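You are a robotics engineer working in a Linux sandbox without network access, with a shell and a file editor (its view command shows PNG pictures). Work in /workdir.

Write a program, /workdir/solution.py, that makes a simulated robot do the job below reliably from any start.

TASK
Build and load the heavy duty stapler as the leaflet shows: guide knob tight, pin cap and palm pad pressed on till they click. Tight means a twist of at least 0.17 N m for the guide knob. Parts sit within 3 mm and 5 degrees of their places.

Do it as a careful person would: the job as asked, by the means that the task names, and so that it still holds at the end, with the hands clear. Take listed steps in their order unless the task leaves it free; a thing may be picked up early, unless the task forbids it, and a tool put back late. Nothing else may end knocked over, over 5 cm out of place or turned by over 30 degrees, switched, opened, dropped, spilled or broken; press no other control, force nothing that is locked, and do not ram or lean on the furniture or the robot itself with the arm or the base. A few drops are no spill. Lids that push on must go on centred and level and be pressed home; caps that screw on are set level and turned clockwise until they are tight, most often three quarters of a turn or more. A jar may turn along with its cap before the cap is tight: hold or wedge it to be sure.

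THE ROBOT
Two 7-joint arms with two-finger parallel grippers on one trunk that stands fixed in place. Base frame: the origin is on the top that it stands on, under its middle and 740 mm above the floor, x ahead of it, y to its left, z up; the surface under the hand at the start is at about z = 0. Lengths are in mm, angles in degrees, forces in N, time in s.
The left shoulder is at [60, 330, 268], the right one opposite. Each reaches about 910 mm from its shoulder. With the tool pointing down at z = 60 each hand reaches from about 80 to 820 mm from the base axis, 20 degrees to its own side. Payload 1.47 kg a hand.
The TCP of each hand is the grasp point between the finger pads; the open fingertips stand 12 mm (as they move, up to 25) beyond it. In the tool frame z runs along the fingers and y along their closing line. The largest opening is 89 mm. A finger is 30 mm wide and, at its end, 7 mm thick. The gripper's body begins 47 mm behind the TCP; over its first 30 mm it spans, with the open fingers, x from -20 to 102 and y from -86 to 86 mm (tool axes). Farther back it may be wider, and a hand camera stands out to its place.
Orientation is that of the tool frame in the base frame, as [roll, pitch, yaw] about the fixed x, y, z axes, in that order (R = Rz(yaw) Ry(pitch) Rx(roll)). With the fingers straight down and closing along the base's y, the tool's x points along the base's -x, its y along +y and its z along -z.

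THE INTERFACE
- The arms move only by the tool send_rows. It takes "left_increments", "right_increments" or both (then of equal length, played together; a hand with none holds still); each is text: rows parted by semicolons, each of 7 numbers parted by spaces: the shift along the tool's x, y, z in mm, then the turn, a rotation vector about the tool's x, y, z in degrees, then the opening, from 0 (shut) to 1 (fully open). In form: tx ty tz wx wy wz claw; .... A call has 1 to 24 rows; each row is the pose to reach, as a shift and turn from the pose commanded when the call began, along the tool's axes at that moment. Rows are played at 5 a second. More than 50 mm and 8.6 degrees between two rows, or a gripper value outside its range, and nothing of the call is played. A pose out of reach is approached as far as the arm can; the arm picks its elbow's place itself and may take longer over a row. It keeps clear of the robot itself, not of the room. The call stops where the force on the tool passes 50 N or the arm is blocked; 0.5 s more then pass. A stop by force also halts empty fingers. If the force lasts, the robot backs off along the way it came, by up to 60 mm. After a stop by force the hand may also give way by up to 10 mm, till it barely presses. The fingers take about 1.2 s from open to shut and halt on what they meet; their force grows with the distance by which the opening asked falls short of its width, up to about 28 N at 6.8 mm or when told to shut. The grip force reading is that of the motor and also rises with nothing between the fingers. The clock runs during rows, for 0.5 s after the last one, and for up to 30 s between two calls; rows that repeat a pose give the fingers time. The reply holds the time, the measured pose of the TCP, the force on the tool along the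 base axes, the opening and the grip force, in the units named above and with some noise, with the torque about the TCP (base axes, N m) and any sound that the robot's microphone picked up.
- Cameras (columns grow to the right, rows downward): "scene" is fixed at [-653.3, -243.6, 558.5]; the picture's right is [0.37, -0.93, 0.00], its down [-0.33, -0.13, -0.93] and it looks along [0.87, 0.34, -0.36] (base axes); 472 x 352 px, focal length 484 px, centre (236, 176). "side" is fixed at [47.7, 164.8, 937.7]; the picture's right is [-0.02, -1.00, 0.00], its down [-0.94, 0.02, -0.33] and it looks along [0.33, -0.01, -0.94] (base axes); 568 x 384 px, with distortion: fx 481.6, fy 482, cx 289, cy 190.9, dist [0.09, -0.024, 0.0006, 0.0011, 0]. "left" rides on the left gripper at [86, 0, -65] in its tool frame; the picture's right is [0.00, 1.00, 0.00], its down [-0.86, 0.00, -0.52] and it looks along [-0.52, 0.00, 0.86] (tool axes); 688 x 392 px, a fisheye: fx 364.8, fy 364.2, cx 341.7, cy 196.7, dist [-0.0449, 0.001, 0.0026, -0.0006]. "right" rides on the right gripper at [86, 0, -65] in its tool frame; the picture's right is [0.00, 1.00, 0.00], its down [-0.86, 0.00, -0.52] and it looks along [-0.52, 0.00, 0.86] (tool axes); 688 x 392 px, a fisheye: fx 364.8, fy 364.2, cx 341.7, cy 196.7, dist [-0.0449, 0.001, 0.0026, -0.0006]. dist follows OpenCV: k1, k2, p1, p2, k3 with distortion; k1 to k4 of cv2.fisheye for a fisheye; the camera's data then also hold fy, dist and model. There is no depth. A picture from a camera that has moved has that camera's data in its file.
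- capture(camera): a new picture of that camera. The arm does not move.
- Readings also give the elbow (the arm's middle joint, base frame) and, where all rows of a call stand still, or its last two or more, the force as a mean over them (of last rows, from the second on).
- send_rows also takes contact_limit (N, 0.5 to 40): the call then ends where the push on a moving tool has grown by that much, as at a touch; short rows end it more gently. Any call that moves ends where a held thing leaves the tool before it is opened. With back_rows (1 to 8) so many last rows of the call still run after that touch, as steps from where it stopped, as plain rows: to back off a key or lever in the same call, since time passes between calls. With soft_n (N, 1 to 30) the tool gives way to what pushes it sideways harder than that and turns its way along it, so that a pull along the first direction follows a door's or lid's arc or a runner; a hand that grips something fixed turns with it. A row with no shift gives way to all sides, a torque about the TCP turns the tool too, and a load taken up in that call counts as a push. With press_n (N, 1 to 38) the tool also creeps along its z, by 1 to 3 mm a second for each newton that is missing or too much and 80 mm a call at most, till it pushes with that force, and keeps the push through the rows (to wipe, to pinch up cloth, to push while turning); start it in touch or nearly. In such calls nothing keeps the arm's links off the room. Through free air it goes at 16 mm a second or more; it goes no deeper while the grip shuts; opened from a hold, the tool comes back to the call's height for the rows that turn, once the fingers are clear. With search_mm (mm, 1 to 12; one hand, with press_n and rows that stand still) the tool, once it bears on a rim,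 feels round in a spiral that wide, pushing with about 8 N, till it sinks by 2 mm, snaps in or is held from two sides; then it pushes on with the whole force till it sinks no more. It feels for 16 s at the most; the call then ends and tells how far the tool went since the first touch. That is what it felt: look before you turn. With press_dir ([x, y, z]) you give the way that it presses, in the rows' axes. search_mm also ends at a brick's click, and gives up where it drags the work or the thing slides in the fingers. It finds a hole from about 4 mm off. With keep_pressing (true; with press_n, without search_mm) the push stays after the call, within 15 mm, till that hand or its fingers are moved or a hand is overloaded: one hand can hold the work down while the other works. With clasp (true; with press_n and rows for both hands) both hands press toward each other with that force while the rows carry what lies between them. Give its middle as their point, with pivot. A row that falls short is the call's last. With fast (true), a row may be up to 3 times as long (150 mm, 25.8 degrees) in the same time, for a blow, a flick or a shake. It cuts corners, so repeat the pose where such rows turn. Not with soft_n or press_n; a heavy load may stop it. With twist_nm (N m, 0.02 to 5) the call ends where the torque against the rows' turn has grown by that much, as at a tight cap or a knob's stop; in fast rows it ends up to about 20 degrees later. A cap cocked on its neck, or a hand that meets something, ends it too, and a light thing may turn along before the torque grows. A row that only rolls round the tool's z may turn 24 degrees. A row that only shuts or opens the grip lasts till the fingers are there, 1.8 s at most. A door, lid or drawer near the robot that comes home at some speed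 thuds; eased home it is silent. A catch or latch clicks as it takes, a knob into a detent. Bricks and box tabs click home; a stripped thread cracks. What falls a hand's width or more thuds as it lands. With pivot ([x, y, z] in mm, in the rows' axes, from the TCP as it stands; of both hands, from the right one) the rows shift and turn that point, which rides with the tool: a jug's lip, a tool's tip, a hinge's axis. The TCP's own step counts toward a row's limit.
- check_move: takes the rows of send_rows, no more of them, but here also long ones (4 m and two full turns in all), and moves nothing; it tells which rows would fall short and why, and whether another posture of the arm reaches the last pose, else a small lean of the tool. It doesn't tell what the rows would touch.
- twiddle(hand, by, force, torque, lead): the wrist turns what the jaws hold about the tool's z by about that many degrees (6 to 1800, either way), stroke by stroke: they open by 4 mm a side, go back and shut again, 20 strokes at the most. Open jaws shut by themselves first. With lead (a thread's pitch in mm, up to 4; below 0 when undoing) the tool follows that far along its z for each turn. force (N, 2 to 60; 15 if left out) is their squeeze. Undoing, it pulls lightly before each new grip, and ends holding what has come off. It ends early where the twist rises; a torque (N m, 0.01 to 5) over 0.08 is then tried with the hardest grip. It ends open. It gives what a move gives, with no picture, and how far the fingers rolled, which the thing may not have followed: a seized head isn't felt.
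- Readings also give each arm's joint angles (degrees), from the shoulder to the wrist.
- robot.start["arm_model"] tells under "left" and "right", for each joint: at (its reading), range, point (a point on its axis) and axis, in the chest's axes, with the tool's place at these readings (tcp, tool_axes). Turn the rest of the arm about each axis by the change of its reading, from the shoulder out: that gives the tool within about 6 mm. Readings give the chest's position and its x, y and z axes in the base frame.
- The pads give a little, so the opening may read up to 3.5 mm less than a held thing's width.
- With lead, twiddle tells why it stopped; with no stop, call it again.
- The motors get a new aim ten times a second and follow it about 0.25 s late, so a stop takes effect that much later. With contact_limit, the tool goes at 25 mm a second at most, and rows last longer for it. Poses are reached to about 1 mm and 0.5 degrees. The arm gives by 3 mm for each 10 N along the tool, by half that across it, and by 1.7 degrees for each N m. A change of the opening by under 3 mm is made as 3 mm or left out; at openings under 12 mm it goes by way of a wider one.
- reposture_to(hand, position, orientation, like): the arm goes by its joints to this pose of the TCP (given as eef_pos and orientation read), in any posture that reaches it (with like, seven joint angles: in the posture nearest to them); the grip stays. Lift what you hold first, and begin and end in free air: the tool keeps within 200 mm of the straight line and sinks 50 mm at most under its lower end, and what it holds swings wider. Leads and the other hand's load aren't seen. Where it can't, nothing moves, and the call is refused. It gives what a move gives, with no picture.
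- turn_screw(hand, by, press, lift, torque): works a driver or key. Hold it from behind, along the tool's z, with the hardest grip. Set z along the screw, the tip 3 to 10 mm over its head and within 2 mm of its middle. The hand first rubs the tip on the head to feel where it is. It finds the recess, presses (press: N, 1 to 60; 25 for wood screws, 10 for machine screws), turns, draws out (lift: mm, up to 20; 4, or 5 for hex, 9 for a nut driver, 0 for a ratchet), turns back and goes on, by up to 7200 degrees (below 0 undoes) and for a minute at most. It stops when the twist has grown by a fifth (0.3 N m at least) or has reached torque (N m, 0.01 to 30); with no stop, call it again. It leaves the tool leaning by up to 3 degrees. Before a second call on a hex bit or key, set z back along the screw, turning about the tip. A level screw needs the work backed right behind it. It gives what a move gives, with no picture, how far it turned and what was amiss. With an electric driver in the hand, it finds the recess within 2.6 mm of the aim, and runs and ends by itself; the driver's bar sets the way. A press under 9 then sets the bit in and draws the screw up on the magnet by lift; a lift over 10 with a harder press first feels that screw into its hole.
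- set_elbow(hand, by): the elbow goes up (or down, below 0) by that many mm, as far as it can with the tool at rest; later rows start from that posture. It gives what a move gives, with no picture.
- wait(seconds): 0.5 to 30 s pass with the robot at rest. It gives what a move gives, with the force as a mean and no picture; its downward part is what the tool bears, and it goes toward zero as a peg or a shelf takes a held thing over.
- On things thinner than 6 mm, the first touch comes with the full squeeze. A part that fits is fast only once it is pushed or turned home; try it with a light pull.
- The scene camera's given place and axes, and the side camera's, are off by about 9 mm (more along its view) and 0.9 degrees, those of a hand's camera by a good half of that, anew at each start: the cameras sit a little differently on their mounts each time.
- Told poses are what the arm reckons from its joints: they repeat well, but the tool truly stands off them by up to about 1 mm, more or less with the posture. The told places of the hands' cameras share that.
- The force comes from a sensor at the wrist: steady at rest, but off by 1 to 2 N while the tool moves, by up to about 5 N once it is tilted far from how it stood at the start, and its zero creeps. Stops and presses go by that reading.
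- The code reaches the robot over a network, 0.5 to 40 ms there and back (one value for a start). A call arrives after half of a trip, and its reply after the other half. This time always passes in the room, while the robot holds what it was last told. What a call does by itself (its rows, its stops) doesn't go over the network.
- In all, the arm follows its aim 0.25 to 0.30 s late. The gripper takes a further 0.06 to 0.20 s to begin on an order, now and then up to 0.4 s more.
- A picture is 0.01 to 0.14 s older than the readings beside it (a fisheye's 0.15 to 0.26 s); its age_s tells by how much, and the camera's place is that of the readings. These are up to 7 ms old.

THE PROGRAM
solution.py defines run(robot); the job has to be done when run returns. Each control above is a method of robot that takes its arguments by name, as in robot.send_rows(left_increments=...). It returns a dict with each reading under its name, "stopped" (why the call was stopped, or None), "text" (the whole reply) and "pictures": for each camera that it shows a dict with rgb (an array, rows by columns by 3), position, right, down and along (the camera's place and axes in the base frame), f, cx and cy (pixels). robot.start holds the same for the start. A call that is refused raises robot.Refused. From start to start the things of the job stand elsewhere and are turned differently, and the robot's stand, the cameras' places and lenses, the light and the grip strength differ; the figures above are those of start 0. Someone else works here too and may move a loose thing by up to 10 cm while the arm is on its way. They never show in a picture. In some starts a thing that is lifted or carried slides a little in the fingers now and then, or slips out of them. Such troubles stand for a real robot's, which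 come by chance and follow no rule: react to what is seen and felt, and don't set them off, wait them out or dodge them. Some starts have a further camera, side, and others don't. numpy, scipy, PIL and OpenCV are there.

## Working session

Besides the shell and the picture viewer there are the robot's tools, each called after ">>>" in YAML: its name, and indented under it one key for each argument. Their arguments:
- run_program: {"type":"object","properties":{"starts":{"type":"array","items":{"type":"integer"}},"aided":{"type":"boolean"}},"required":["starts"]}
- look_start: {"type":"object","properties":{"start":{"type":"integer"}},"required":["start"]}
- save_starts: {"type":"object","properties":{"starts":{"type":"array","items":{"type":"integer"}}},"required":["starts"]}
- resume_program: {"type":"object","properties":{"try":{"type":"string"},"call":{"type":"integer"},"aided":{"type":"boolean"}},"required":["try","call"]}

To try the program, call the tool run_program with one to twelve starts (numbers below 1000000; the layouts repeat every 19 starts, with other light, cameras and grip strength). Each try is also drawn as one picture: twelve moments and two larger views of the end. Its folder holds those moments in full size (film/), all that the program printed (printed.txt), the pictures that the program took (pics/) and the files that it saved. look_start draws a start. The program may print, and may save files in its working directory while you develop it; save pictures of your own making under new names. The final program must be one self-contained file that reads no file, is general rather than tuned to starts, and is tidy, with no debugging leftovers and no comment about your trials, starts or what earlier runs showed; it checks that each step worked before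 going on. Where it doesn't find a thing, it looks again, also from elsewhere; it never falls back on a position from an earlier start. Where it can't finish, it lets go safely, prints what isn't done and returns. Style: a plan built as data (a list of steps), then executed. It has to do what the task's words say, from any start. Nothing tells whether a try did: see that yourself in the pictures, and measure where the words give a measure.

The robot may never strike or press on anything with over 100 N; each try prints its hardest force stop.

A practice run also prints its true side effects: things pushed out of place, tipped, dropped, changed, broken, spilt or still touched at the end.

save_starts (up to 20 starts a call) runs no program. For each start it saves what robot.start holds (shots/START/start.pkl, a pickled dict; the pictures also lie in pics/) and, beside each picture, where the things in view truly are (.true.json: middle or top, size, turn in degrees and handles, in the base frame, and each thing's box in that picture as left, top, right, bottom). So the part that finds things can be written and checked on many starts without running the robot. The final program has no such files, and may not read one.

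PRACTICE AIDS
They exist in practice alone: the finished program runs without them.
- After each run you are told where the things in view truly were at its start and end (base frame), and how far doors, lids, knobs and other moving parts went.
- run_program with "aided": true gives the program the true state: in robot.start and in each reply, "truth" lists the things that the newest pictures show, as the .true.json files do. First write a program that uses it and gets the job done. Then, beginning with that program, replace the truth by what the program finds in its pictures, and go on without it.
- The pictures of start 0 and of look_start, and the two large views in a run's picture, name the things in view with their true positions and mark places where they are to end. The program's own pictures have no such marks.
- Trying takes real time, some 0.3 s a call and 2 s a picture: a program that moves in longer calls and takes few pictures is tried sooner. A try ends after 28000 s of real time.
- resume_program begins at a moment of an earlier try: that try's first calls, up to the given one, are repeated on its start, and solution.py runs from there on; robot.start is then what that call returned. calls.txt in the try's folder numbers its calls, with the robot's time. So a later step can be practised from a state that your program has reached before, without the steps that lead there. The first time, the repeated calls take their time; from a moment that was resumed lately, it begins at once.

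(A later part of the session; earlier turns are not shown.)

```bash
cd /workdir && cat src/40_view.py src/45_find.py
```

```text
# ---------------------------------------------------------------- pictures

def tones_of(rgb):
    """For each pixel, the logarithms of red over green, of green over blue, and of green."""
    level = np.log(cv2.GaussianBlur(rgb.astype(np.float32), (0, 0), 1.0) + 4)
    return level @ np.float32([[1, -1, 0], [0, 1, -1], [0, 1, 0]]).T


# A pixel has a paint as far as each weighted sum of its tones, less the table's, has gone from one bound to the other.
PAINTS = {
    "grey": [((0.55, 0.83, 0), -0.08, -0.2), ((0, 1, 0), -0.7, -0.5)],
    "black": [((0.3, 0.5, 1), -0.5, -0.9), ((1, 0, 0), 0.2, 0.1), ((0, 1, 0), 0.4, 0.2), ((0, 1, 0), -0.7, -0.5)],
    "blue": [((0, 1, 0), -0.42, -0.6)],
    "yellow": [((-3, 1, 0), 0.12, 0.3), ((0, 1, 0), 0.2, 0.4)],
    "copper": [((1, -0.3, 0), 0.03, 0.08), ((1, 0, 0), 0.02, 0.08), ((1, -0.4, 0), 0.32, 0.22)],
    "orange": [((1, -0.4, 0), 0.17, 0.3), ((1, -1, 0), 0.85, 0.65)],
    "red": [((1, -1, 0), 0.5, 0.75), ((1, 0, 0), 0.3, 0.45)],
    "board": [((1, -0.5, 0), 0.0, -0.03), ((0, 1, 0), -0.2, -0.1)],
}
PAINTS["steel"] = PAINTS["grey"]
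LOOK_ALIKES = [{"grey", "steel", "black"}, {"copper", "orange"}, {"orange", "red"}]


class Camera:
    """A hand camera: its pose in the tool frame and the table's tones, both found as the job goes on."""

    def __init__(self, picture, tool):
        axes = Rotation.from_matrix(np.c_[picture["right"], picture["down"], picture["along"]]).as_matrix()
        self.mount = self.told = inv(tool) @ TO_BENCH @ pose(picture["position"], axes)
        self.focal = np.array([picture["f"], picture["fy"]])
        self.centre = np.array([picture["cx"], picture["cy"]])
        self.distortion = np.r_[picture["dist"][::-1], 1]
        self.size = np.array(picture["rgb"].shape[1::-1])
        self.table = np.zeros(2, np.float32)
        spots = (np.dstack(np.meshgrid(*[np.arange(0, n, 2) for n in self.size])) + 0.01 - self.centre) / self.focal
        thetas = np.linspace(0, 1.6, 200)
        theta = np.interp(norm(spots, axis=2), thetas * np.polyval(self.distortion, thetas ** 2), thetas)
        self.rays = np.float32(np.dstack([unit(spots) * np.sin(theta)[..., None], np.cos(theta)]))

    def project(self, points):
        off_axis = np.hypot(points[..., 0], points[..., 1]) + 1e-9
        theta = np.arctan2(off_axis, points[..., 2])
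        scale = theta * np.polyval(self.distortion, np.minimum(theta, 1.6) ** 2) / off_axis
        return self.centre + self.focal * points[..., :2] * scale[..., None]


class View:
    """A picture, with the pose and opening that the hand had."""

    def __init__(self, camera, rgb, tool, opening):
        self.camera, self.rgb, self.tool, self.opening = camera, rgb, tool, opening
        self.fingers = fingers(round(opening, 1))
        level = cv2.GaussianBlur(rgb.astype(np.float32), (0, 0), 0.7)
        channels = level @ np.float32([[1, 1, 1], [3.5, -3.5, 0], [1.5, 1.5, -3]]).T / 3
        self.slopes = [cv2.Sobel(channels, -1, 1 - k, k, scale=1 / 8) for k in (0, 1)]
        self.grain = np.median(norm(self.slopes[0][::3, ::3], axis=2))
        self.paints, self.patches, self.taken = {}, {}, {}
        self.known_edges = np.zeros(rgb.shape[:2], np.uint8)
        self.depth = np.full(camera.rays.shape[:2], np.inf, np.float32)

    @property
    def frame(self):
        return self.tool @ self.camera.mount

    @property
    def eye(self):
        return self.frame[:3, 3]

    def project(self, points):
        return self.camera.project(apply(inv(self.frame), points))

    def painted(self, paint):
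        """For each pixel, from -1 to 1: how surely it has that paint."""
        if paint not in self.paints:
            tones = tones_of(self.rgb)
            tones[..., :2] -= self.camera.table
            some = tones[::4, ::4].reshape(-1, 3)
            tones[..., 2] -= np.median(some[np.argsort(norm(some[:, :2], axis=1))[:len(some) // 3], 2])
            self.paints[paint] = np.float16(2 * np.prod([np.clip((tones @ np.float32(weights) - a) / (b - a), 0, 1)
                                                         for weights, a, b in PAINTS[paint]], axis=0) - 1)
        return self.paints[paint]

    def draw(self, shape, place):
        """For each solid in view: its paint, a window of the picture at half size, and its depths there."""
        back = inv(place) @ self.frame
        for solid in shape.solids:
            pixels = self.project(apply(place, solid.frame)) / 2
            low, high = np.int32(np.clip([pixels.min(0) - 1, pixels.max(0) + 2], 0, self.camera.size // 2))
            if np.all(low < high):
                window = np.s_[low[1]:high[1], low[0]:high[0]]
                yield solid.paint, window, solid.depths(back[:3, 3], self.camera.rays[window] @ np.float32(back[:3, :3].T))

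    def strokes(self, shape, place):
        """The ends, in the picture, of short lines along the shape's edges."""
        points, tangents = shape.outline(apply(inv(place), self.eye))[:2]
        ends = points[:, None] + 0.6 * shape.spacing * np.reshape(SIDES, (2, 1)) * tangents[:, None]
        return np.int32(self.project(apply(place, ends)).round())

    def among(self, bodies):
        """This view, knowing what the fingers and these (shape, pose) pairs cover of it."""
        view = copy.copy(self)
        view.depth, view.known_edges, view.taken = self.depth.copy(), self.known_edges.copy(), {}
        for shape, place in [(self.fingers, self.tool), *bodies]:
            key = id(shape), (inv(place) @ self.frame).tobytes()
            if key not in self.patches:
                self.patches[key] = list(self.draw(shape, place)), list(self.strokes(shape, place))
            patches, strokes = self.patches[key]
            cv2.polylines(view.known_edges, strokes, False, 1, 3)
            for paint, window, depths in patches:
                view.depth[window] = np.minimum(view.depth[window], depths + 12 * (paint == "board"))
                view.taken.setdefault(paint, np.zeros(view.depth.shape, np.uint8))[window] |= np.isfinite(depths)
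        view.depth = cv2.erode(view.depth, None)
        view.taken = {paint: cv2.dilate(mask, None) > 0 for paint, mask in view.taken.items()}
        return view

    def sees(self, points):
        """Which points are in sight, and their columns and rows."""
        pixels = np.int32(self.project(points).round())
        inside = np.clip(pixels, 4, self.camera.size - 5)
        columns, rows = inside.T
        near = norm(points - self.eye, axis=1) < self.depth[rows // 2, columns // 2] + 4
        return np.all(pixels == inside, axis=1) & near, columns, rows

    @cached_property
    def busy(self):
        """For each pixel, 1 if it lies among sharp edges that no known body accounts for, and -1 if not."""
        slope = np.hypot(*(slope[..., 0] for slope in self.slopes))
        edges = (slope > 2 + 1.5 * np.median(slope)) & (cv2.dilate(self.known_edges, None) == 0)
        disc = cv2.getStructuringElement(cv2.MORPH_ELLIPSE, (31, 31))
        return 2 * np.float32(cv2.morphologyEx(np.uint8(edges), cv2.MORPH_CLOSE, disc)) - 1

    def votes(self, points, paint, by_edges=False):
        """How surely each point is in front of that paint, and whether the view can tell.

        In front of a known body of like paint it can only tell by strange edges.
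        """
        seen, columns, rows = self.sees(points)
        values = np.float32(self.painted(paint)[rows, columns])
        for other, mask in self.taken.items():
            alike = other == paint or any({other, paint} <= paints for paints in LOOK_ALIKES)
            if alike and by_edges:
                values = np.where(mask[rows // 2, columns // 2], self.busy[rows, columns], values)
            elif alike or other is None:
                seen &= ~mask[rows // 2, columns // 2]
        return values * seen, seen

    def edge_geometry(self, points, tangents):
        """For edge samples: pixel, normal in the picture, and pixels moved along it for each mm."""
        pixels = self.project(points)
        along = unit(self.project(points + 0.1 * tangents) - pixels)
        normals = along[..., ::-1] * (1, -1)
        across = unit(np.cross(points - self.eye, tangents))
        rate = dot(self.project(points + 0.1 * across) - pixels, normals) / 0.1
        return pixels, normals, across * rate[..., None]

    def match_edges(self, shape, place, spread):
        """Look for the shape's edges within about `spread` pixels of where they should be."""
        points, tangents, lengths, contour = shape.outline(apply(inv(place), self.eye))
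        points, tangents = apply(place, points), tangents @ place[:3, :3].T
        seen, columns, rows = self.sees(points)
        lengths = lengths * np.where(self.known_edges[rows, columns], 0.15, 1)
        if seen.sum() < 4:
            return None
        pixels, normals, rates = self.edge_geometry(points[seen], tangents[seen])
        along = normals[:, ::-1] * (1, -1)
        offsets = np.arange(-round(5 * spread) - 2, round(5 * spread) + 3) / 2
        lines = np.vstack([(pixels + k * along)[:, None] + offsets[:, None] * normals[:, None] for k in (-1.5, 0, 1.5)])
        dx, dy = (cv2.remap(slope, np.float32(lines), None, cv2.INTER_LINEAR).reshape(3, len(pixels), -1, 3).mean(0)
                  for slope in self.slopes)
        across, beside = (norm(dx * d[:, :1, None] + dy * d[:, 1:, None], axis=2) for d in (normals, along))
        before, here, after = across[:, :-2], across[:, 1:-1], across[:, 2:]
        power = np.maximum(here - 1.5 * beside[:, 1:-1] - 0.7 * self.grain, 0) * (here > before) * (here >= after)
        found = offsets[1:-1] + 0.25 * np.clip((after - before) / np.maximum(2 * here - before - after, 1e-6), -1, 1)
        strength = power / (power + 4)
        best = np.arange(len(found)), np.argmax(strength * np.exp(-0.5 * (found / spread) ** 2), axis=1)
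        foreshortening = norm(np.cross(unit(points[seen] - self.eye), tangents[seen]), axis=1)
        return Matches(points[seen], rates, found[best], strength[best], lengths[seen] * foreshortening, contour[seen])


@dataclass
class Matches:
    points: np.ndarray
    rates: np.ndarray
    offsets: np.ndarray
    strengths: np.ndarray
    lengths: np.ndarray
    contour: np.ndarray

    def weights(self, spread):
        return (self.strengths * self.lengths * np.where(self.contour, 1, 0.4)
                / (1 + (self.offsets / (0.6 * spread)) ** 2) ** 2)

    def jacobian(self, centre):
        """Pixels moved for each mm and degree by which the points are nudged about a centre."""
        return np.c_[self.rates, np.radians(np.cross(self.points - centre, self.rates))]


def fit(shape, place, views, leeway, spreads=(4, 3, 2, 1.5, 1.2), pivot=None):
    """Move the shape till its edges lie on those in the views.

    leeway tells how far it may go, in mm and degrees, along and about the axes of the pivot.
    """
    start = pose(place[:3, 3]) if pivot is None else pivot
    axes = np.kron(np.eye(2), start[:3, :3])
    prior = axes @ np.diag(3.0 / np.square(leeway)) @ axes.T
    pivot, local = start, inv(start) @ place
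    for spread in spreads:
        left, right = prior.copy(), prior @ step_between(pivot, start)
        for view in views:
            matches = view.match_edges(shape, pivot @ local, spread)
            if matches:
                jacobian = matches.jacobian(pivot[:3, 3])
                weighted = jacobian.T * matches.weights(spread)
                left, right = left + weighted @ jacobian, right + weighted @ matches.offsets
        pivot = nudged(pivot, np.linalg.solve(left, right))
    return pivot @ local


def fit_fingers(camera, views):
    """Shift the camera's mount till the fingers fit what stays dark in all views."""
    still = View(camera, np.sort([view.rgb for view in views], axis=0)[-2], np.eye(4), views[0].opening)
    camera.mount = camera.told
    points, normals = still.fingers.faces[still.fingers.probes, :3], still.fingers.faces[still.fingers.probes, 3:]
    halo = points + 4 * normals
    halo = halo[~still.fingers.hides(2 * halo - still.eye, still.eye, 1.0)]
    offset = max(grid(*[np.arange(-20, 21, 2)] * 3),
                 key=lambda o: still.votes(points + o, "black")[0].mean() - still.votes(halo + o, "black")[0].mean())
    camera.mount = inv(fit(still.fingers, pose(offset), [still], (5, 5, 5, 0.002, 0.002, 0.002))) @ camera.told


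def fit_mount(camera, views, base, spreads):
    """Adjust the camera's mount and the place of the stapler's base on the table till both fit all views."""
    base = on_table(base)
    for spread in spreads:
        left = np.diag(np.r_[spread ** 2 * np.repeat([1, 50], 3), 1, 1, 1e9, 1e9, 1e9, 30])
        right = left @ np.r_[step_between(camera.mount, camera.told), np.zeros(6)]
        for view in views:
            for shape, place in ((BASE, base), (view.fingers, view.tool)):
                matches = view.match_edges(shape, place, spread if shape is BASE else min(spread, 3))
                if matches:
                    jacobian = np.c_[-matches.jacobian(view.eye) @ np.kron(np.eye(2), view.tool[:3, :3]),
                                     matches.jacobian(base[:3, 3]) * (shape is BASE)]
                    weighted = jacobian.T * matches.weights(spread) * (1 if shape is BASE else 0.2)
                    left, right = left + weighted @ jacobian, right + weighted @ matches.offsets
        step = np.linalg.solve(left, right)
        camera.mount, base = nudged(camera.mount, step[:6]), nudged(base, step[6:])
    return base

# ---------------------------------------------------------------- finding things

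FREE = np.array([5, 5, 5, 10, 10, 10.0])
LEVEL = np.array([5, 5, 5, 0.02, 0.02, 10])
SURFACES = (0.0, 8.0, 18.0)
PROBES = 80


def mark_of(sighting):
    return sighting[0]


def agreement(shape, place, views):
    """A mark of about 1 for a good match: are the shape's edges seen, and its paints in its outline but not round it?

    In front of something of like paint, the edges count for the paint too.
    """
    edges, inside, outside = np.array([0, shape.radius / 2]), np.array([0, 0, 10.0]), np.array([0, 10.0])
    points, normals = shape.faces[shape.probes, :3], shape.faces[shape.probes, 3:]
    halo, paints = points + (4 + shape.radius / 15) * normals, shape.paints[shape.probes]
    for view in views:
        matches = view.match_edges(shape, place, 1.2)
        if matches:
            weights = matches.lengths * np.where(matches.contour, 1, 0.3)
            edges += weights @ (matches.strengths * np.exp(-0.5 * matches.offsets ** 2)), weights.sum()
        eye = apply(inv(place), view.eye)
        sight = unit(eye - points)
        facing = dot(normals, sight)
        mirrors_table = (paints == "steel") & ((2 * facing[:, None] * normals - sight) @ place[2, :3] < 0)
        shown = (facing > 0.1) & ~mirrors_table & ~shape.hides(points, eye)
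        beside = ~shape.hides(2 * halo - eye, eye, 2.0)
        in_sight = view.sees(apply(place, points))[0]
        for paint in set(paints):
            k = shown & (paints == paint)
            votes, told = view.votes(apply(place, points[k]), paint)
            inside += np.array([votes, in_sight[k] & ~told, np.where(in_sight[k], 1, 0.15)]) @ facing[k]
            votes, told = view.votes(apply(place, halo[beside & (paints == paint)]), paint)
            outside += np.maximum(votes, 0).sum(), told.sum()
    edges = edges[0] / edges[1]
    agreement.last = np.array([edges, inside[0] / inside[2], outside[0] / outside[1]])  # DEV
    return edges + (0.5 * inside[0] + 0.8 * edges * inside[1]) / inside[2] - 0.7 * outside[0] / outside[1]


class Volume:
    """A box of voxels, each holding how far the views agree that it has one of the shape's paints."""

    def __init__(self, shape, views, low, high, step, by_edges=False):
        self.low, self.step = np.asarray(low, float), step
        axes = [np.arange(a, b, step) for a, b in zip(low, high)]
        self.size, points = np.array([len(a) for a in axes]), grid(*axes)
        paints = list(dict.fromkeys(shape.paints[shape.probes]))
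        self.layers = []
        for paint in paints:
            total, count = sum(np.array(view.votes(points, paint, by_edges)) for view in views)
            self.layers.append(ndimage.gaussian_filter(((total - 0.5) / (count + 1)).reshape(self.size), 0.7))
        self.layers = np.array(self.layers)
        k = shape.probes[np.linspace(0, len(shape.probes) - 1, PROBES).astype(int)]
        halo = shape.faces[k, :3] + 14 * shape.faces[k, 3:]
        self.outside, self.normals = shape.distance(halo) > 10, shape.faces[k, 3:]
        self.probes = np.vstack([shape.faces[k, :3], halo])
        self.layer = np.array([paints.index(p) for p in shape.paints[np.r_[k, k]]])

    def peaks(self, radius, count):
        """The middles of the most marked blobs of about that radius."""
        sigma = np.clip(radius / 4, 3, 10) / self.step
        smooth = ndimage.gaussian_filter(np.maximum(self.layers[0] + 0.4, 0), (sigma, sigma, min(sigma, 1)))
        smooth -= 0.7 * ndimage.uniform_filter(smooth, (round(12 * sigma), round(12 * sigma), 1))
        top = smooth.max(2)
        spots = np.argwhere(top == ndimage.maximum_filter(top, round(4 * sigma) + 1))
        heights = top[tuple(spots.T)]
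        spots = spots[np.argsort(-heights)[:min(count, max(1, np.sum(heights > 0.3 * heights.max())))]]
        return self.low + self.step * np.c_[spots, smooth.argmax(2)[tuple(spots.T)]]

    def values(self, places):
        points = self.probes @ places[:, :3, :3].transpose(0, 2, 1) + places[:, None, :3, 3]
        i, j, k = np.clip(np.int32((points - self.low) / self.step + 0.5), 0, self.size - 1).transpose(2, 0, 1)
        values = self.layers[self.layer, i, j, k]
        sideways = self.outside & (np.abs(places[:, 2, :3] @ self.normals.T) < 0.6)
        return values[:, :PROBES].mean(1) - 0.4 * (values[:, PROBES:] * sideways).sum(1) / (sideways.sum(1) + 0.1)

    def climb(self, places, strides, chance):
        """Let each pose wander uphill in ever smaller steps; gives the poses and their values."""
        values = self.values(places)
        for scale in np.geomspace(1, 0.08, 70):
            steps, trials = chance.normal(size=(len(places), 6)) * strides * scale, places.copy()
            trials[:, :3, 3] += steps[:, :3]
            trials[:, :3, :3] = Rotation.from_rotvec(steps[:, 3:], degrees=True).as_matrix() @ places[:, :3, :3]
            new = self.values(trials)
            places, values = np.where((new > values)[:, None, None], trials, places), np.maximum(new, values)
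        return places, values


class Search:
    """The search for one shape in some views, among known bodies.  A sighting is a (mark, pose) pair."""

    def __init__(self, shape, views, bodies, tumbles=True):
        self.shape, self.bodies, self.tumbles = shape, bodies, tumbles
        self.views = [view.among(bodies) for view in views]
        self.chance = np.random.default_rng(0)

    def judge(self, guess, leeway, spreads=(4, 3, 2, 1.5, 1.2)):
        """Fit the shape from a guess and mark the result; one that floats, sinks in or lies oddly loses."""
        place = fit(self.shape, guess, self.views, leeway, spreads)
        gap = abs(clearance(apply(place, self.shape.skin), self.bodies).min()) * self.tumbles
        return (agreement(self.shape, place, self.views) - 0.03 * np.clip(gap - 1.5, 0, 15) - 0.06 * (leeway is FREE)
                + 0.02 * place[2, :3] @ self.shape.ups[0]), place

    def guesses(self, volume, spot):
        """Likely poses round a spot, each with the leeway that it has."""
        shape, found = self.shape, []
        near = spot * (1, 1, 0) + grid([-10, 0, 10], [-10, 0, 10], [1])
        floors = [z for z in SURFACES if np.any(np.abs(clearance(near + z * Z, self.bodies) - 1) < 1.5)]
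        lies = [(swing(up, Z), z - (shape.corners @ up).min())
                for up in shape.ups for z in (floors if self.tumbles else [0])]
        for lie, height in lies + [(swing(shape.ups[0], Z), None), (None, None)] * self.tumbles:
            if lie is None:
                places = np.array([pose(spot, axes) for axes in Rotation.random(48, self.chance).as_matrix()])
            else:
                places = np.array([pose(spot) @ turn(a * Z) @ lie for a in range(0, 360, 15)])
            if height is not None:
                places[:, 2, 3] = height
            strides = np.r_[1, 1, height is None, lie is None, lie is None, 1] * np.repeat([shape.radius / 5, 20], 3)
            places, values = volume.climb(places, strides, self.chance)
            kept = []
            for k in np.argsort(-values):
                if len(kept) < (4 if lie is None else 2) and not any(
                        np.all(np.less(shape.apart(places[k], places[j]), (shape.radius / 4, 22))) for j in kept):
                    kept.append(k)
            found += [(values[k], places[k], FREE if lie is None else LEVEL) for k in kept]
        best = max(value for value, _, _ in found)
        return [(place, leeway) for value, place, leeway in found if value > best - 0.3]

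    def scan(self, low, high, step, spots, by_edges=False):
        """The best sighting at each of the likeliest spots between two corners, the best first."""
        volume = Volume(self.shape, self.views, low, high, step, by_edges)
        spreads = (9, 7, 5) * (not self.tumbles) + (4, 3, 2, 1.5, 1.2)
        return sorted((max((self.judge(*guess, spreads) for guess in self.guesses(volume, spot)), key=mark_of)
                       for spot in volume.peaks(self.shape.radius, spots)), key=mark_of, reverse=True)

    def polish(self, sighting):
        """Try to better a sighting by turning it over, and by moving it along and about each of its axes."""
        shape, best = self.shape, sighting
        strides = np.diag(np.r_[np.clip((shape.high - shape.low) / 10, 2.5, 4), [min(12, 300 / shape.radius)] * 3])
        flips = np.eye(6)[3:] * 180
        lengthwise = [s * k * strides[1] + flip for flip in (0, flips[2]) for k in range(2, int(shape.radius / 18))
                      for s in SIDES]
        for step in [*flips, *(k * stride for k in (1, -1, 2.5, -2.5) for stride in strides), *lengthwise, *flips]:
            guess = best[1] @ nudged(np.eye(4), step)
            ups = (guess[:3, :3] @ shape.twins[:, :3, :3] @ shape.ups.T).transpose(0, 2, 1).reshape(-1, 3)
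            levelling = turn_of(swing(ups[np.argmax(ups[:, 2])], Z))
            if norm(levelling) < 15:
                best = max(best, self.judge(nudged(guess, np.r_[0, 0, 0, levelling]), LEVEL), key=mark_of)
            if norm(levelling) > 1.5:
                best = max(best, self.judge(guess, FREE), key=mark_of)
        return best if best[0] < sighting[0] + 0.04 else self.polish(best)


def find_leaflet(views, bodies, base):
    """The pose of the leaflet, which stands behind the stapler's base."""
    views = [view.among(bodies) for view in views]
    volume = Volume(LEAFLET, views, base[:3, 3] + (-450, 80, 2), base[:3, 3] + (450, 330, 8), 5)
    places = np.array([base @ shift(x, y) @ turn(a * Z)
                       for x, y, a in grid(range(-200, 201, 10), range(230, 350, 5), range(-16, 17, 2))])
    return fit(LEAFLET, places[np.argmax(volume.values(places))], views, (1, 1, 0.02, 0.002, 0.002, 1), (9, 7, 5, 3, 2))


def find_in_fingers(shape, place, view):
    """The mark and pose of a held part that was at that pose and may have slid or swung between the pads."""
    across, up = view.tool[:3, 1], way_out(view.tool)
    skin = apply(place, shape.skin)
    gaps = view.fingers.distance(apply(inv(view.tool), skin))
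    pivot = pose(skin[gaps < gaps.min() + 1].mean(0), np.c_[np.cross(across, up), across, up])
    sightings = []
    for drop, swung in grid([0, 2, 4, 6, 9], [0, -5, 5, -11, 11, -18, 18, -27, 27]):
        moved = pivot @ shift(z=-drop) @ turn(swung * Y)
        for cost, leeway in ((0, (0.1, 0.1, 5, 0.1, 0.1, 0.1)), (1 / shape.radius, (0.1, 0.1, 5, 0.1, 10, 0.1)),
                             (1 / shape.radius + 0.04, (5, 0.1, 5, 0.1, 10, 3))):
            if cost or not swung:
                found = fit(shape, moved @ inv(pivot) @ place, [view], leeway, pivot=moved)
                sightings.append((agreement(shape, found, [view]) - cost - np.dot(apart(place, found), (0.004, 0.003)), found))
    return max(sightings, key=mark_of)
```

```bash
cd /workdir && cat src/50_grasp.py src/60_scene.py
```

```text
# ---------------------------------------------------------------- choosing a grasp

@dataclass
class Pinch:
    """A way to take a part: the fingers close along `across` on its `width`, round `point`.

    depths: how far the fingertips may pass the point.  slides: how far the fingers' middle may lie beside it.
    The first of each is the best.  lean: how far the tool may turn about `across` from the direction `ahead`
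    when the part is fitted; below zero, the pinch only serves to turn the part up.
    """
    point: tuple
    across: np.ndarray
    width: float
    depths: tuple
    slides: tuple = (0, -5, 5, -9, 9, -12, 12)
    lean: float = 70
    ahead: tuple = (0, 0, -1)
    rough: bool = False

    def tools(self, fitting):
        """Each tool pose in the part's frame, with its cost."""
        rolls = [roll for roll in range(-170, 181, 10) if abs(roll) <= self.lean or not (fitting or self.rough)]
        for side, roll, (i, depth), slide in itertools.product(SIDES, rolls, enumerate(self.depths), self.slides):
            along = apply(turn(roll * self.across), self.ahead)
            beside = np.cross(self.across, along)
            place = self.point + (depth - reach_of(self.width)) * along + slide * beside
            yield pose(place, np.c_[side * beside, side * self.across, along]), 6 * i + abs(abs(slide) - self.slides[0])


@dataclass
class Grasp:
    """How to take a part: the tool's pose in the part's frame, and the part's pose where it is let go."""
    cost: float
    tool: np.ndarray
    goal: np.ndarray
    width: float
    opening: float
    rough: bool


def way_out(tool):
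    """The steepest direction in which open fingers slide off what is between them."""
    return unit(Z - tool[2, 1] * tool[:3, 1])


def awkwardness(tools, points):
    """A cost for each tool pose: for its lean, and a high one where it brings these of its points to the table."""
    lean = angle(tools[:, :3, 2], -Z)
    low = (tools[:, 2, :3] @ points.T).min(1) + tools[:, 2, 3]
    return lean ** 2 / 100 + 4 * (tools[:, 0, 0] - tools[:, 1, 0] + 1.5) + 1000 * ((low < 1) | (lean > 72))


class Planner:
    """Chooses how to take a part from its place so that the hand is free both there and where it lets go."""

    def __init__(self, arm, shape, place, bodies):
        self.arm, self.shape, self.place, self.bodies = arm, shape, place, bodies
        self.twins = shape.twins[::10 if len(shape.twins) > 10 else 1]

    def free(self, part, tool, width, opening):
        points = apply(tool, hand_skin(width, opening))
        points = np.vstack([points + back * way_out(tool) for back in (0, 15, 35)])
        if clearance(points, [*self.bodies, (self.shape, part)], 1.0).min() < 1:
            return False
        return all(self.arm.reaches(shift(z=up) @ tool, self.bodies) for up in (0, 100))

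    def easiest(self, parts, costs, tool, width, gaps):
        """The cheapest of a part's poses at which the hand is free: its cost, its index and the opening."""
        for cost, k, gap in sorted((cost + 15 * i, k, gap) for k, cost in enumerate(costs) for i, gap in enumerate(gaps)):
            if cost < 1000 and self.free(parts[k], parts[k] @ tool, width, min(OPEN, width + gap)):
                return cost, k, min(OPEN, width + gap)
        return np.inf, None, None

    def best(self, pinches, goals, goal_costs=0.0, fitting=True):
        """The best grasp by which the part can be brought to one of these poses, or None."""
        sources, options, best = self.place @ self.twins, [], None
        for rank, pinch in enumerate(pinches):
            hull = Solid(hand_skin(pinch.width, pinch.width)).corners
            for tool, cost in pinch.tools(fitting):
                here = awkwardness(sources[:1 if pinch.rough else None] @ tool, hull)
                there = awkwardness(goals @ tool, hull) + goal_costs
                options.append((cost + 10 * rank, here, there, tool, pinch))
        options.sort(key=lambda option: option[0] + option[1].min() + option[2].min())
        for cost, here, there, tool, pinch in options:
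            if cost + here.min() + there.min() > (best.cost - 3 if best else 1000):
                break
            here, i, opening = self.easiest(sources, here, tool, pinch.width, (14, 7))
            there, j, _ = self.easiest(goals, there if opening else [], tool, pinch.width, (6,))
            if cost + here + there < (best.cost if best else 1000):
                best = Grasp(cost + here + there, self.twins[i] @ tool, goals[j] @ inv(self.twins[i]),
                             pinch.width, opening, pinch.rough)
        return best

    def rough_pinches(self):
        """Pinches across the part as it lies, the narrowest first: it may turn in them, but they get it out."""
        ways = np.array([apply(turn(a * Z), X) for a in range(0, 180, 5)]) @ self.place[:3, :3]
        spans = ways @ self.shape.corners.T
        widths, middles = np.ptp(spans, axis=1), (spans.min(1) + spans.max(1)) / 2
        return [Pinch(middles[k] * ways[k], ways[k], round(widths[k]), (4, 0, -3), lean=50,
                      ahead=-self.place[2, :3], rough=True)
                for k in (np.argmin(widths) + np.array([0, 18, 3, -3, 15, 21, 6, -6, 12, 24, 9, 27])) % 36
                if widths[k] < 75]

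    def free_spot(self):
        """A spot on the table near the part with room round it."""
        spots = grid(np.arange(-760, -440, 20), np.arange(-80, 260, 20), [4])
        room = np.min([shape.distance(apply(inv(place), spots), far=self.shape.radius + 70)
                       for shape, place in self.bodies], axis=0)
        return spots[np.argmax(room - 0.05 * norm(spots - self.place[:3, 3], axis=1))] * (1, 1, 0)

    def to_table(self, pinches, must_turn):
        """The best grasp to set the part on the table: the right way up, nearer to that, or else just in the open."""
        spot, upright, goals, costs = self.free_spot(), self.shape.ups[0], [], []
        now = angle(self.place[:3, :3] @ self.twins[:, :3, :3] @ upright, Z).min()
        tilts = [0 * X] + [a * axis for a in (-48, -36, -24, -12, 12, 24, 36, 48) for axis in (X, Y)]
        for up, tilt, drop in itertools.product(self.shape.ups, tilts, (0, 4, 8, 16)):
            gain = now - angle(up, upright)
            cost = 0 if up @ upright > 0.99 else 60 if gain > 40 else 130 if gain > -20 and not must_turn else None
            if cost is not None:
                lie = turn(tilt) @ swing(up, Z)
                place = pose(spot + (drop - apply(lie, self.shape.corners)[:, 2].min()) * Z)
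                goals += [place @ turn(facing * Z) @ lie for facing in range(0, 360, 45)]
                short = angle(apply(lie, upright), Z) - angle(up, upright)
                costs += [cost + tilt @ tilt / 6 + 3 * short * (gain > 40) + 8 * drop] * 8
        return self.best(pinches, np.array(goals), np.array(costs), fitting=False)


# ---------------------------------------------------------------- what stands where

# Places of the camera from which it takes in the whole bench, each with the tool's facing and lean.
SURVEY = [((-620, 60, 330), 180, 20), ((-560, 230, 330), 180, 25), ((-420, 130, 330), 180, 15),
          ((-200, 130, 330), 180, 28), ((-340, 230, 330), 90, 12), ((-540, 200, 330), 90, 15),
          ((-440, 40, 330), 15, 15), ((-250, 130, 330), 0, 10)]
# Places of the camera as seen from a thing that it looks at, each with the tool's lean.
CLOSE_UPS = [((80, 60, 140), 0), ((15, 0, 160), 15), ((80, -60, 140), 0), ((125, 0, 115), -20)]
FIXTURES = {"robot": ROOM, "base": BASE, "leaflet": LEAFLET, "wall": WALL,
            "small board": SMALL_BOARD, "long board": LONG_BOARD}
# Spots of the base, each with the facing for close views of it.
ALL_SIDES = [((0, 70, 45), 180), ((0, -70, 45), 180), ((0, -70, 45), 0), ((0, 70, 45), 0)]
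SURE, GOOD, LIKELY = 0.65, 0.55, 0.4


class Scene:
    """The poses of all things, kept up to date through one hand's camera."""

    def __init__(self, hand, parts):
        self.hand, self.shapes = hand, FIXTURES | parts
        self.camera = Camera(hand.readings["pictures"][hand.name], hand.pose)
        self.places, self.fitted, self.surveys = {"robot": TO_BENCH}, [], 0
        self.ruled_out = {}

    def bodies(self, *but):
        return [(self.shapes[name], place) for name, place in self.places.items() if name not in but]

    def search(self, name, views, more=()):
        return Search(self.shapes[name], views, [*self.bodies(name), *more], tumbles=name not in FIXTURES)

    def picture(self):
        hand = self.hand
        hand.call("wait", seconds=0.5)
        return View(self.camera, hand.robot.capture(camera=hand.name)["pictures"][hand.name]["rgb"], hand.pose, hand.width)

    def look(self, eye, facing, lean):
        """A view from there, or None if the hand cannot get there."""
        hand, tool = self.hand, pose(eye) @ downward(facing, lean) @ pose(-self.camera.mount[:3, 3])
        if clearance(apply(tool, hand_skin(0, OPEN)), self.bodies()).min() < 20 or not hand.arm.reaches(tool, self.bodies()):
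            return None
        try:
            hand.travel(tool, self.bodies())
        except NoWay:
            return None
        if hand.opening < OPEN:
            hand.grip(OPEN)
        return self.picture()

    def close_views(self, point, facing=180):
        """Three views of a point from near by and from different sides, with about that facing."""
        views = []
        for scale, aside in sorted(grid([1, 1.2, 1.45, 1.8], [0, -30, -60, -90, -135, -180, 30, 90]),
                                   key=lambda c: c[0] + abs(c[1]) / 300):
            for eye, lean in CLOSE_UPS:
                eye = scale * apply(turn((facing + aside) * Z), eye)
                if all(angle(eye, view.eye - point) > 24 for view in views):
                    views += filter(None, [self.look(point + eye, facing + aside, lean)])
                if len(views) == 3:
                    return views
        raise Trouble("the camera cannot get near")

    def move_base(self, place):
        change = place @ inv(self.places.setdefault("base", place))
        for name in ["base", *self.fitted]:
            self.places[name] = change @ self.places[name]

    def inspect(self, spots):
        """Close views of these spots of the base, which is measured in them; if it has been moved, it is sought."""
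        for _ in range(3):
            base = self.places["base"]
            views = [view for spot, facing in spots for view in self.close_views(apply(base, spot), facing)]
            search = self.search("base", views)
            _, base = max((search.judge(base @ shift(y=y), LEVEL) for y in range(-24, 25, 8)), key=mark_of)
            if all(agreement(BASE, base, search.views[k:k + 3]) > 0.5 for k in range(0, len(views), 3)):
                self.move_base(search.judge(base, LEVEL)[1])
                return views
            self.survey()
        raise Trouble("the base is not to be seen")

    def set_up(self, views, low, high):
        """Learn the table's colour and the camera's mount, and find the things that stay where they are."""
        table = grid(np.arange(-750, -100, 10), np.arange(-130, 0, 10), [0])
        sights = [(view, *view.among(self.bodies()).sees(table)) for view in views]
        self.camera.table = np.median(np.vstack([tones_of(view.rgb)[rows[seen], columns[seen], :2]
                                                 for view, seen, columns, rows in sights]), axis=0)
        fit_fingers(self.camera, views)
        mount = self.camera.mount
        for _, guess in self.search("base", views).scan(low, high, 6, 8):
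            base = fit_mount(self.camera, views, guess, np.geomspace(8, 1.2, 14))
            if self.search("base", views).judge(base, LEVEL)[0] > SURE:
                break
            self.camera.mount = mount
        else:
            raise Trouble("the base is not to be seen")
        self.move_base(base)
        self.places["leaflet"] = self.places["wall"] = find_leaflet(views, self.bodies(), base)
        for name in ("small board", "long board"):
            board = self.search(name, views).scan(low, high, 6, 4)[0][1]
            self.places[name] = pose(board[:3, 3] * (1, 1, 0)) @ turn(((heading(board[:, 0]) + 90) % 180 - 90) * Z)

    def calibrate(self, views):
        """Refine the camera's mount on close views of the base."""
        views = views + self.inspect([((0, 60, 40), 0), ((0, -40, 20), 90), ((0, -40, 20), 180)])
        self.move_base(fit_mount(self.camera, views, self.places["base"], np.geomspace(4, 1.2, 8)))

    def survey(self):
        """Look over the whole bench, each time from other places, and find whatever is not where it was."""
        aside = apply(turn(130 * self.surveys * Z), (-50, 0, 25)) * min(self.surveys, 1)
        margin = 60 * min(self.surveys, 2)
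        low, high = (-800 - margin, -170, 2), (-20, 400 + margin, 45)
        self.surveys += 1
        views = [view for eye, facing, lean in SURVEY if (view := self.look(eye + aside, facing, lean))]
        first = "base" not in self.places
        if first:
            self.set_up(views, low, high)
        else:
            search = Search(BASE, views, self.bodies("base", *self.fitted), tumbles=False)
            self.move_base(max(search.judge(self.places["base"], LEVEL), *search.scan(low, high, 6, 4), key=mark_of)[1])
        loose = [name for name in self.shapes if name not in FIXTURES and name not in self.fitted]
        for name in loose:
            if name in self.places and self.search(name, views).judge(self.places[name], FREE / 50)[0] < SURE:
                del self.places[name]
        for long in (True, False):
            self.find([name for name in loose if name not in self.places and self.shapes[name].long == long],
                      views, low, np.add(high, 40 * long * Z))
        if first:
            self.calibrate(views)

    def seek(self, name, views, *where, **how):
        """The best sighting of a part, but for the spots that closer looks have ruled out."""
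        search = self.search(name, views)
        for mark, place in search.scan(*where, **how):
            if all(norm(place[:3, 3] - spot) > 20 for spot in self.ruled_out.get(name, [])):
                return search.polish((mark, place))
        return -1, place

    def find(self, names, views, low, high):
        """Find these parts; where two claim one spot, the better mark wins and the other is sought again."""
        found = {name: self.seek(name, views, low, high, 4, 5) for name in names}
        while found:
            name = max(found, key=lambda name: found[name][0])
            mark, place = found.pop(name)
            if mark > LIKELY:
                self.places[name] = place
                for other, (mark, there) in found.items():
                    if mark < SURE or self.shapes[name].distance(apply(inv(place) @ there, self.shapes[other].skin)).min() < 0:
                        found[other] = self.seek(other, views, low, high, 4, 5)

    def examine(self, name, views):
        """The mark and pose of a part, from close views of where it should be."""
        search, place = self.search(name, views), self.places[name]
        reach = np.array([1, 1, 0]) * self.shapes[name].radius + (20, 20, 30)
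        sightings = [search.judge(place, leeway) for leeway in (LEVEL, FREE)]
        sightings += search.scan(np.maximum(place[:3, 3] - reach, (-1e4, -1e4, 1)), place[:3, 3] + reach,
                                 max(2, reach[0] / 40), 1, by_edges=True)
        return search.polish(max(sightings, key=mark_of))

    def comb(self, name):
        """Search the stapler itself for a part that may have fallen on it."""
        views = self.inspect([(np.add(spot, 50 * self.shapes[name].long * Z), facing) for spot, facing in ALL_SIDES])
        corners = apply(self.places["base"], grid([-60, 60], [-160, 150], [2, 100]))
        self.places[name] = self.seek(name, views, corners.min(0), corners.max(0), 3, 5, by_edges=True)[1]

    def locate(self, name):
        """Find out just where a part is.  A doubtful sighting counts once other places were searched in vain."""
        sightings = []
        for look_about, needed in ((lambda: None, GOOD), (self.survey, 0.5), (lambda: self.comb(name), 0.45),
                                   (self.survey, LIKELY), (self.survey, LIKELY)):
            self.ruled_out = {name: [place[:3, 3] for _, place in sightings]}
            look_about()
            if name in self.places:
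                views = [view for spot in self.shapes[name].spots
                         for view in self.close_views(apply(self.places[name], spot))]
                sightings.append(self.examine(name, views))
                del self.places[name]
            if sightings and max(sightings, key=mark_of)[0] > needed:
                self.places[name] = max(sightings, key=mark_of)[1]
                return
        raise Trouble("it is not to be seen")
```

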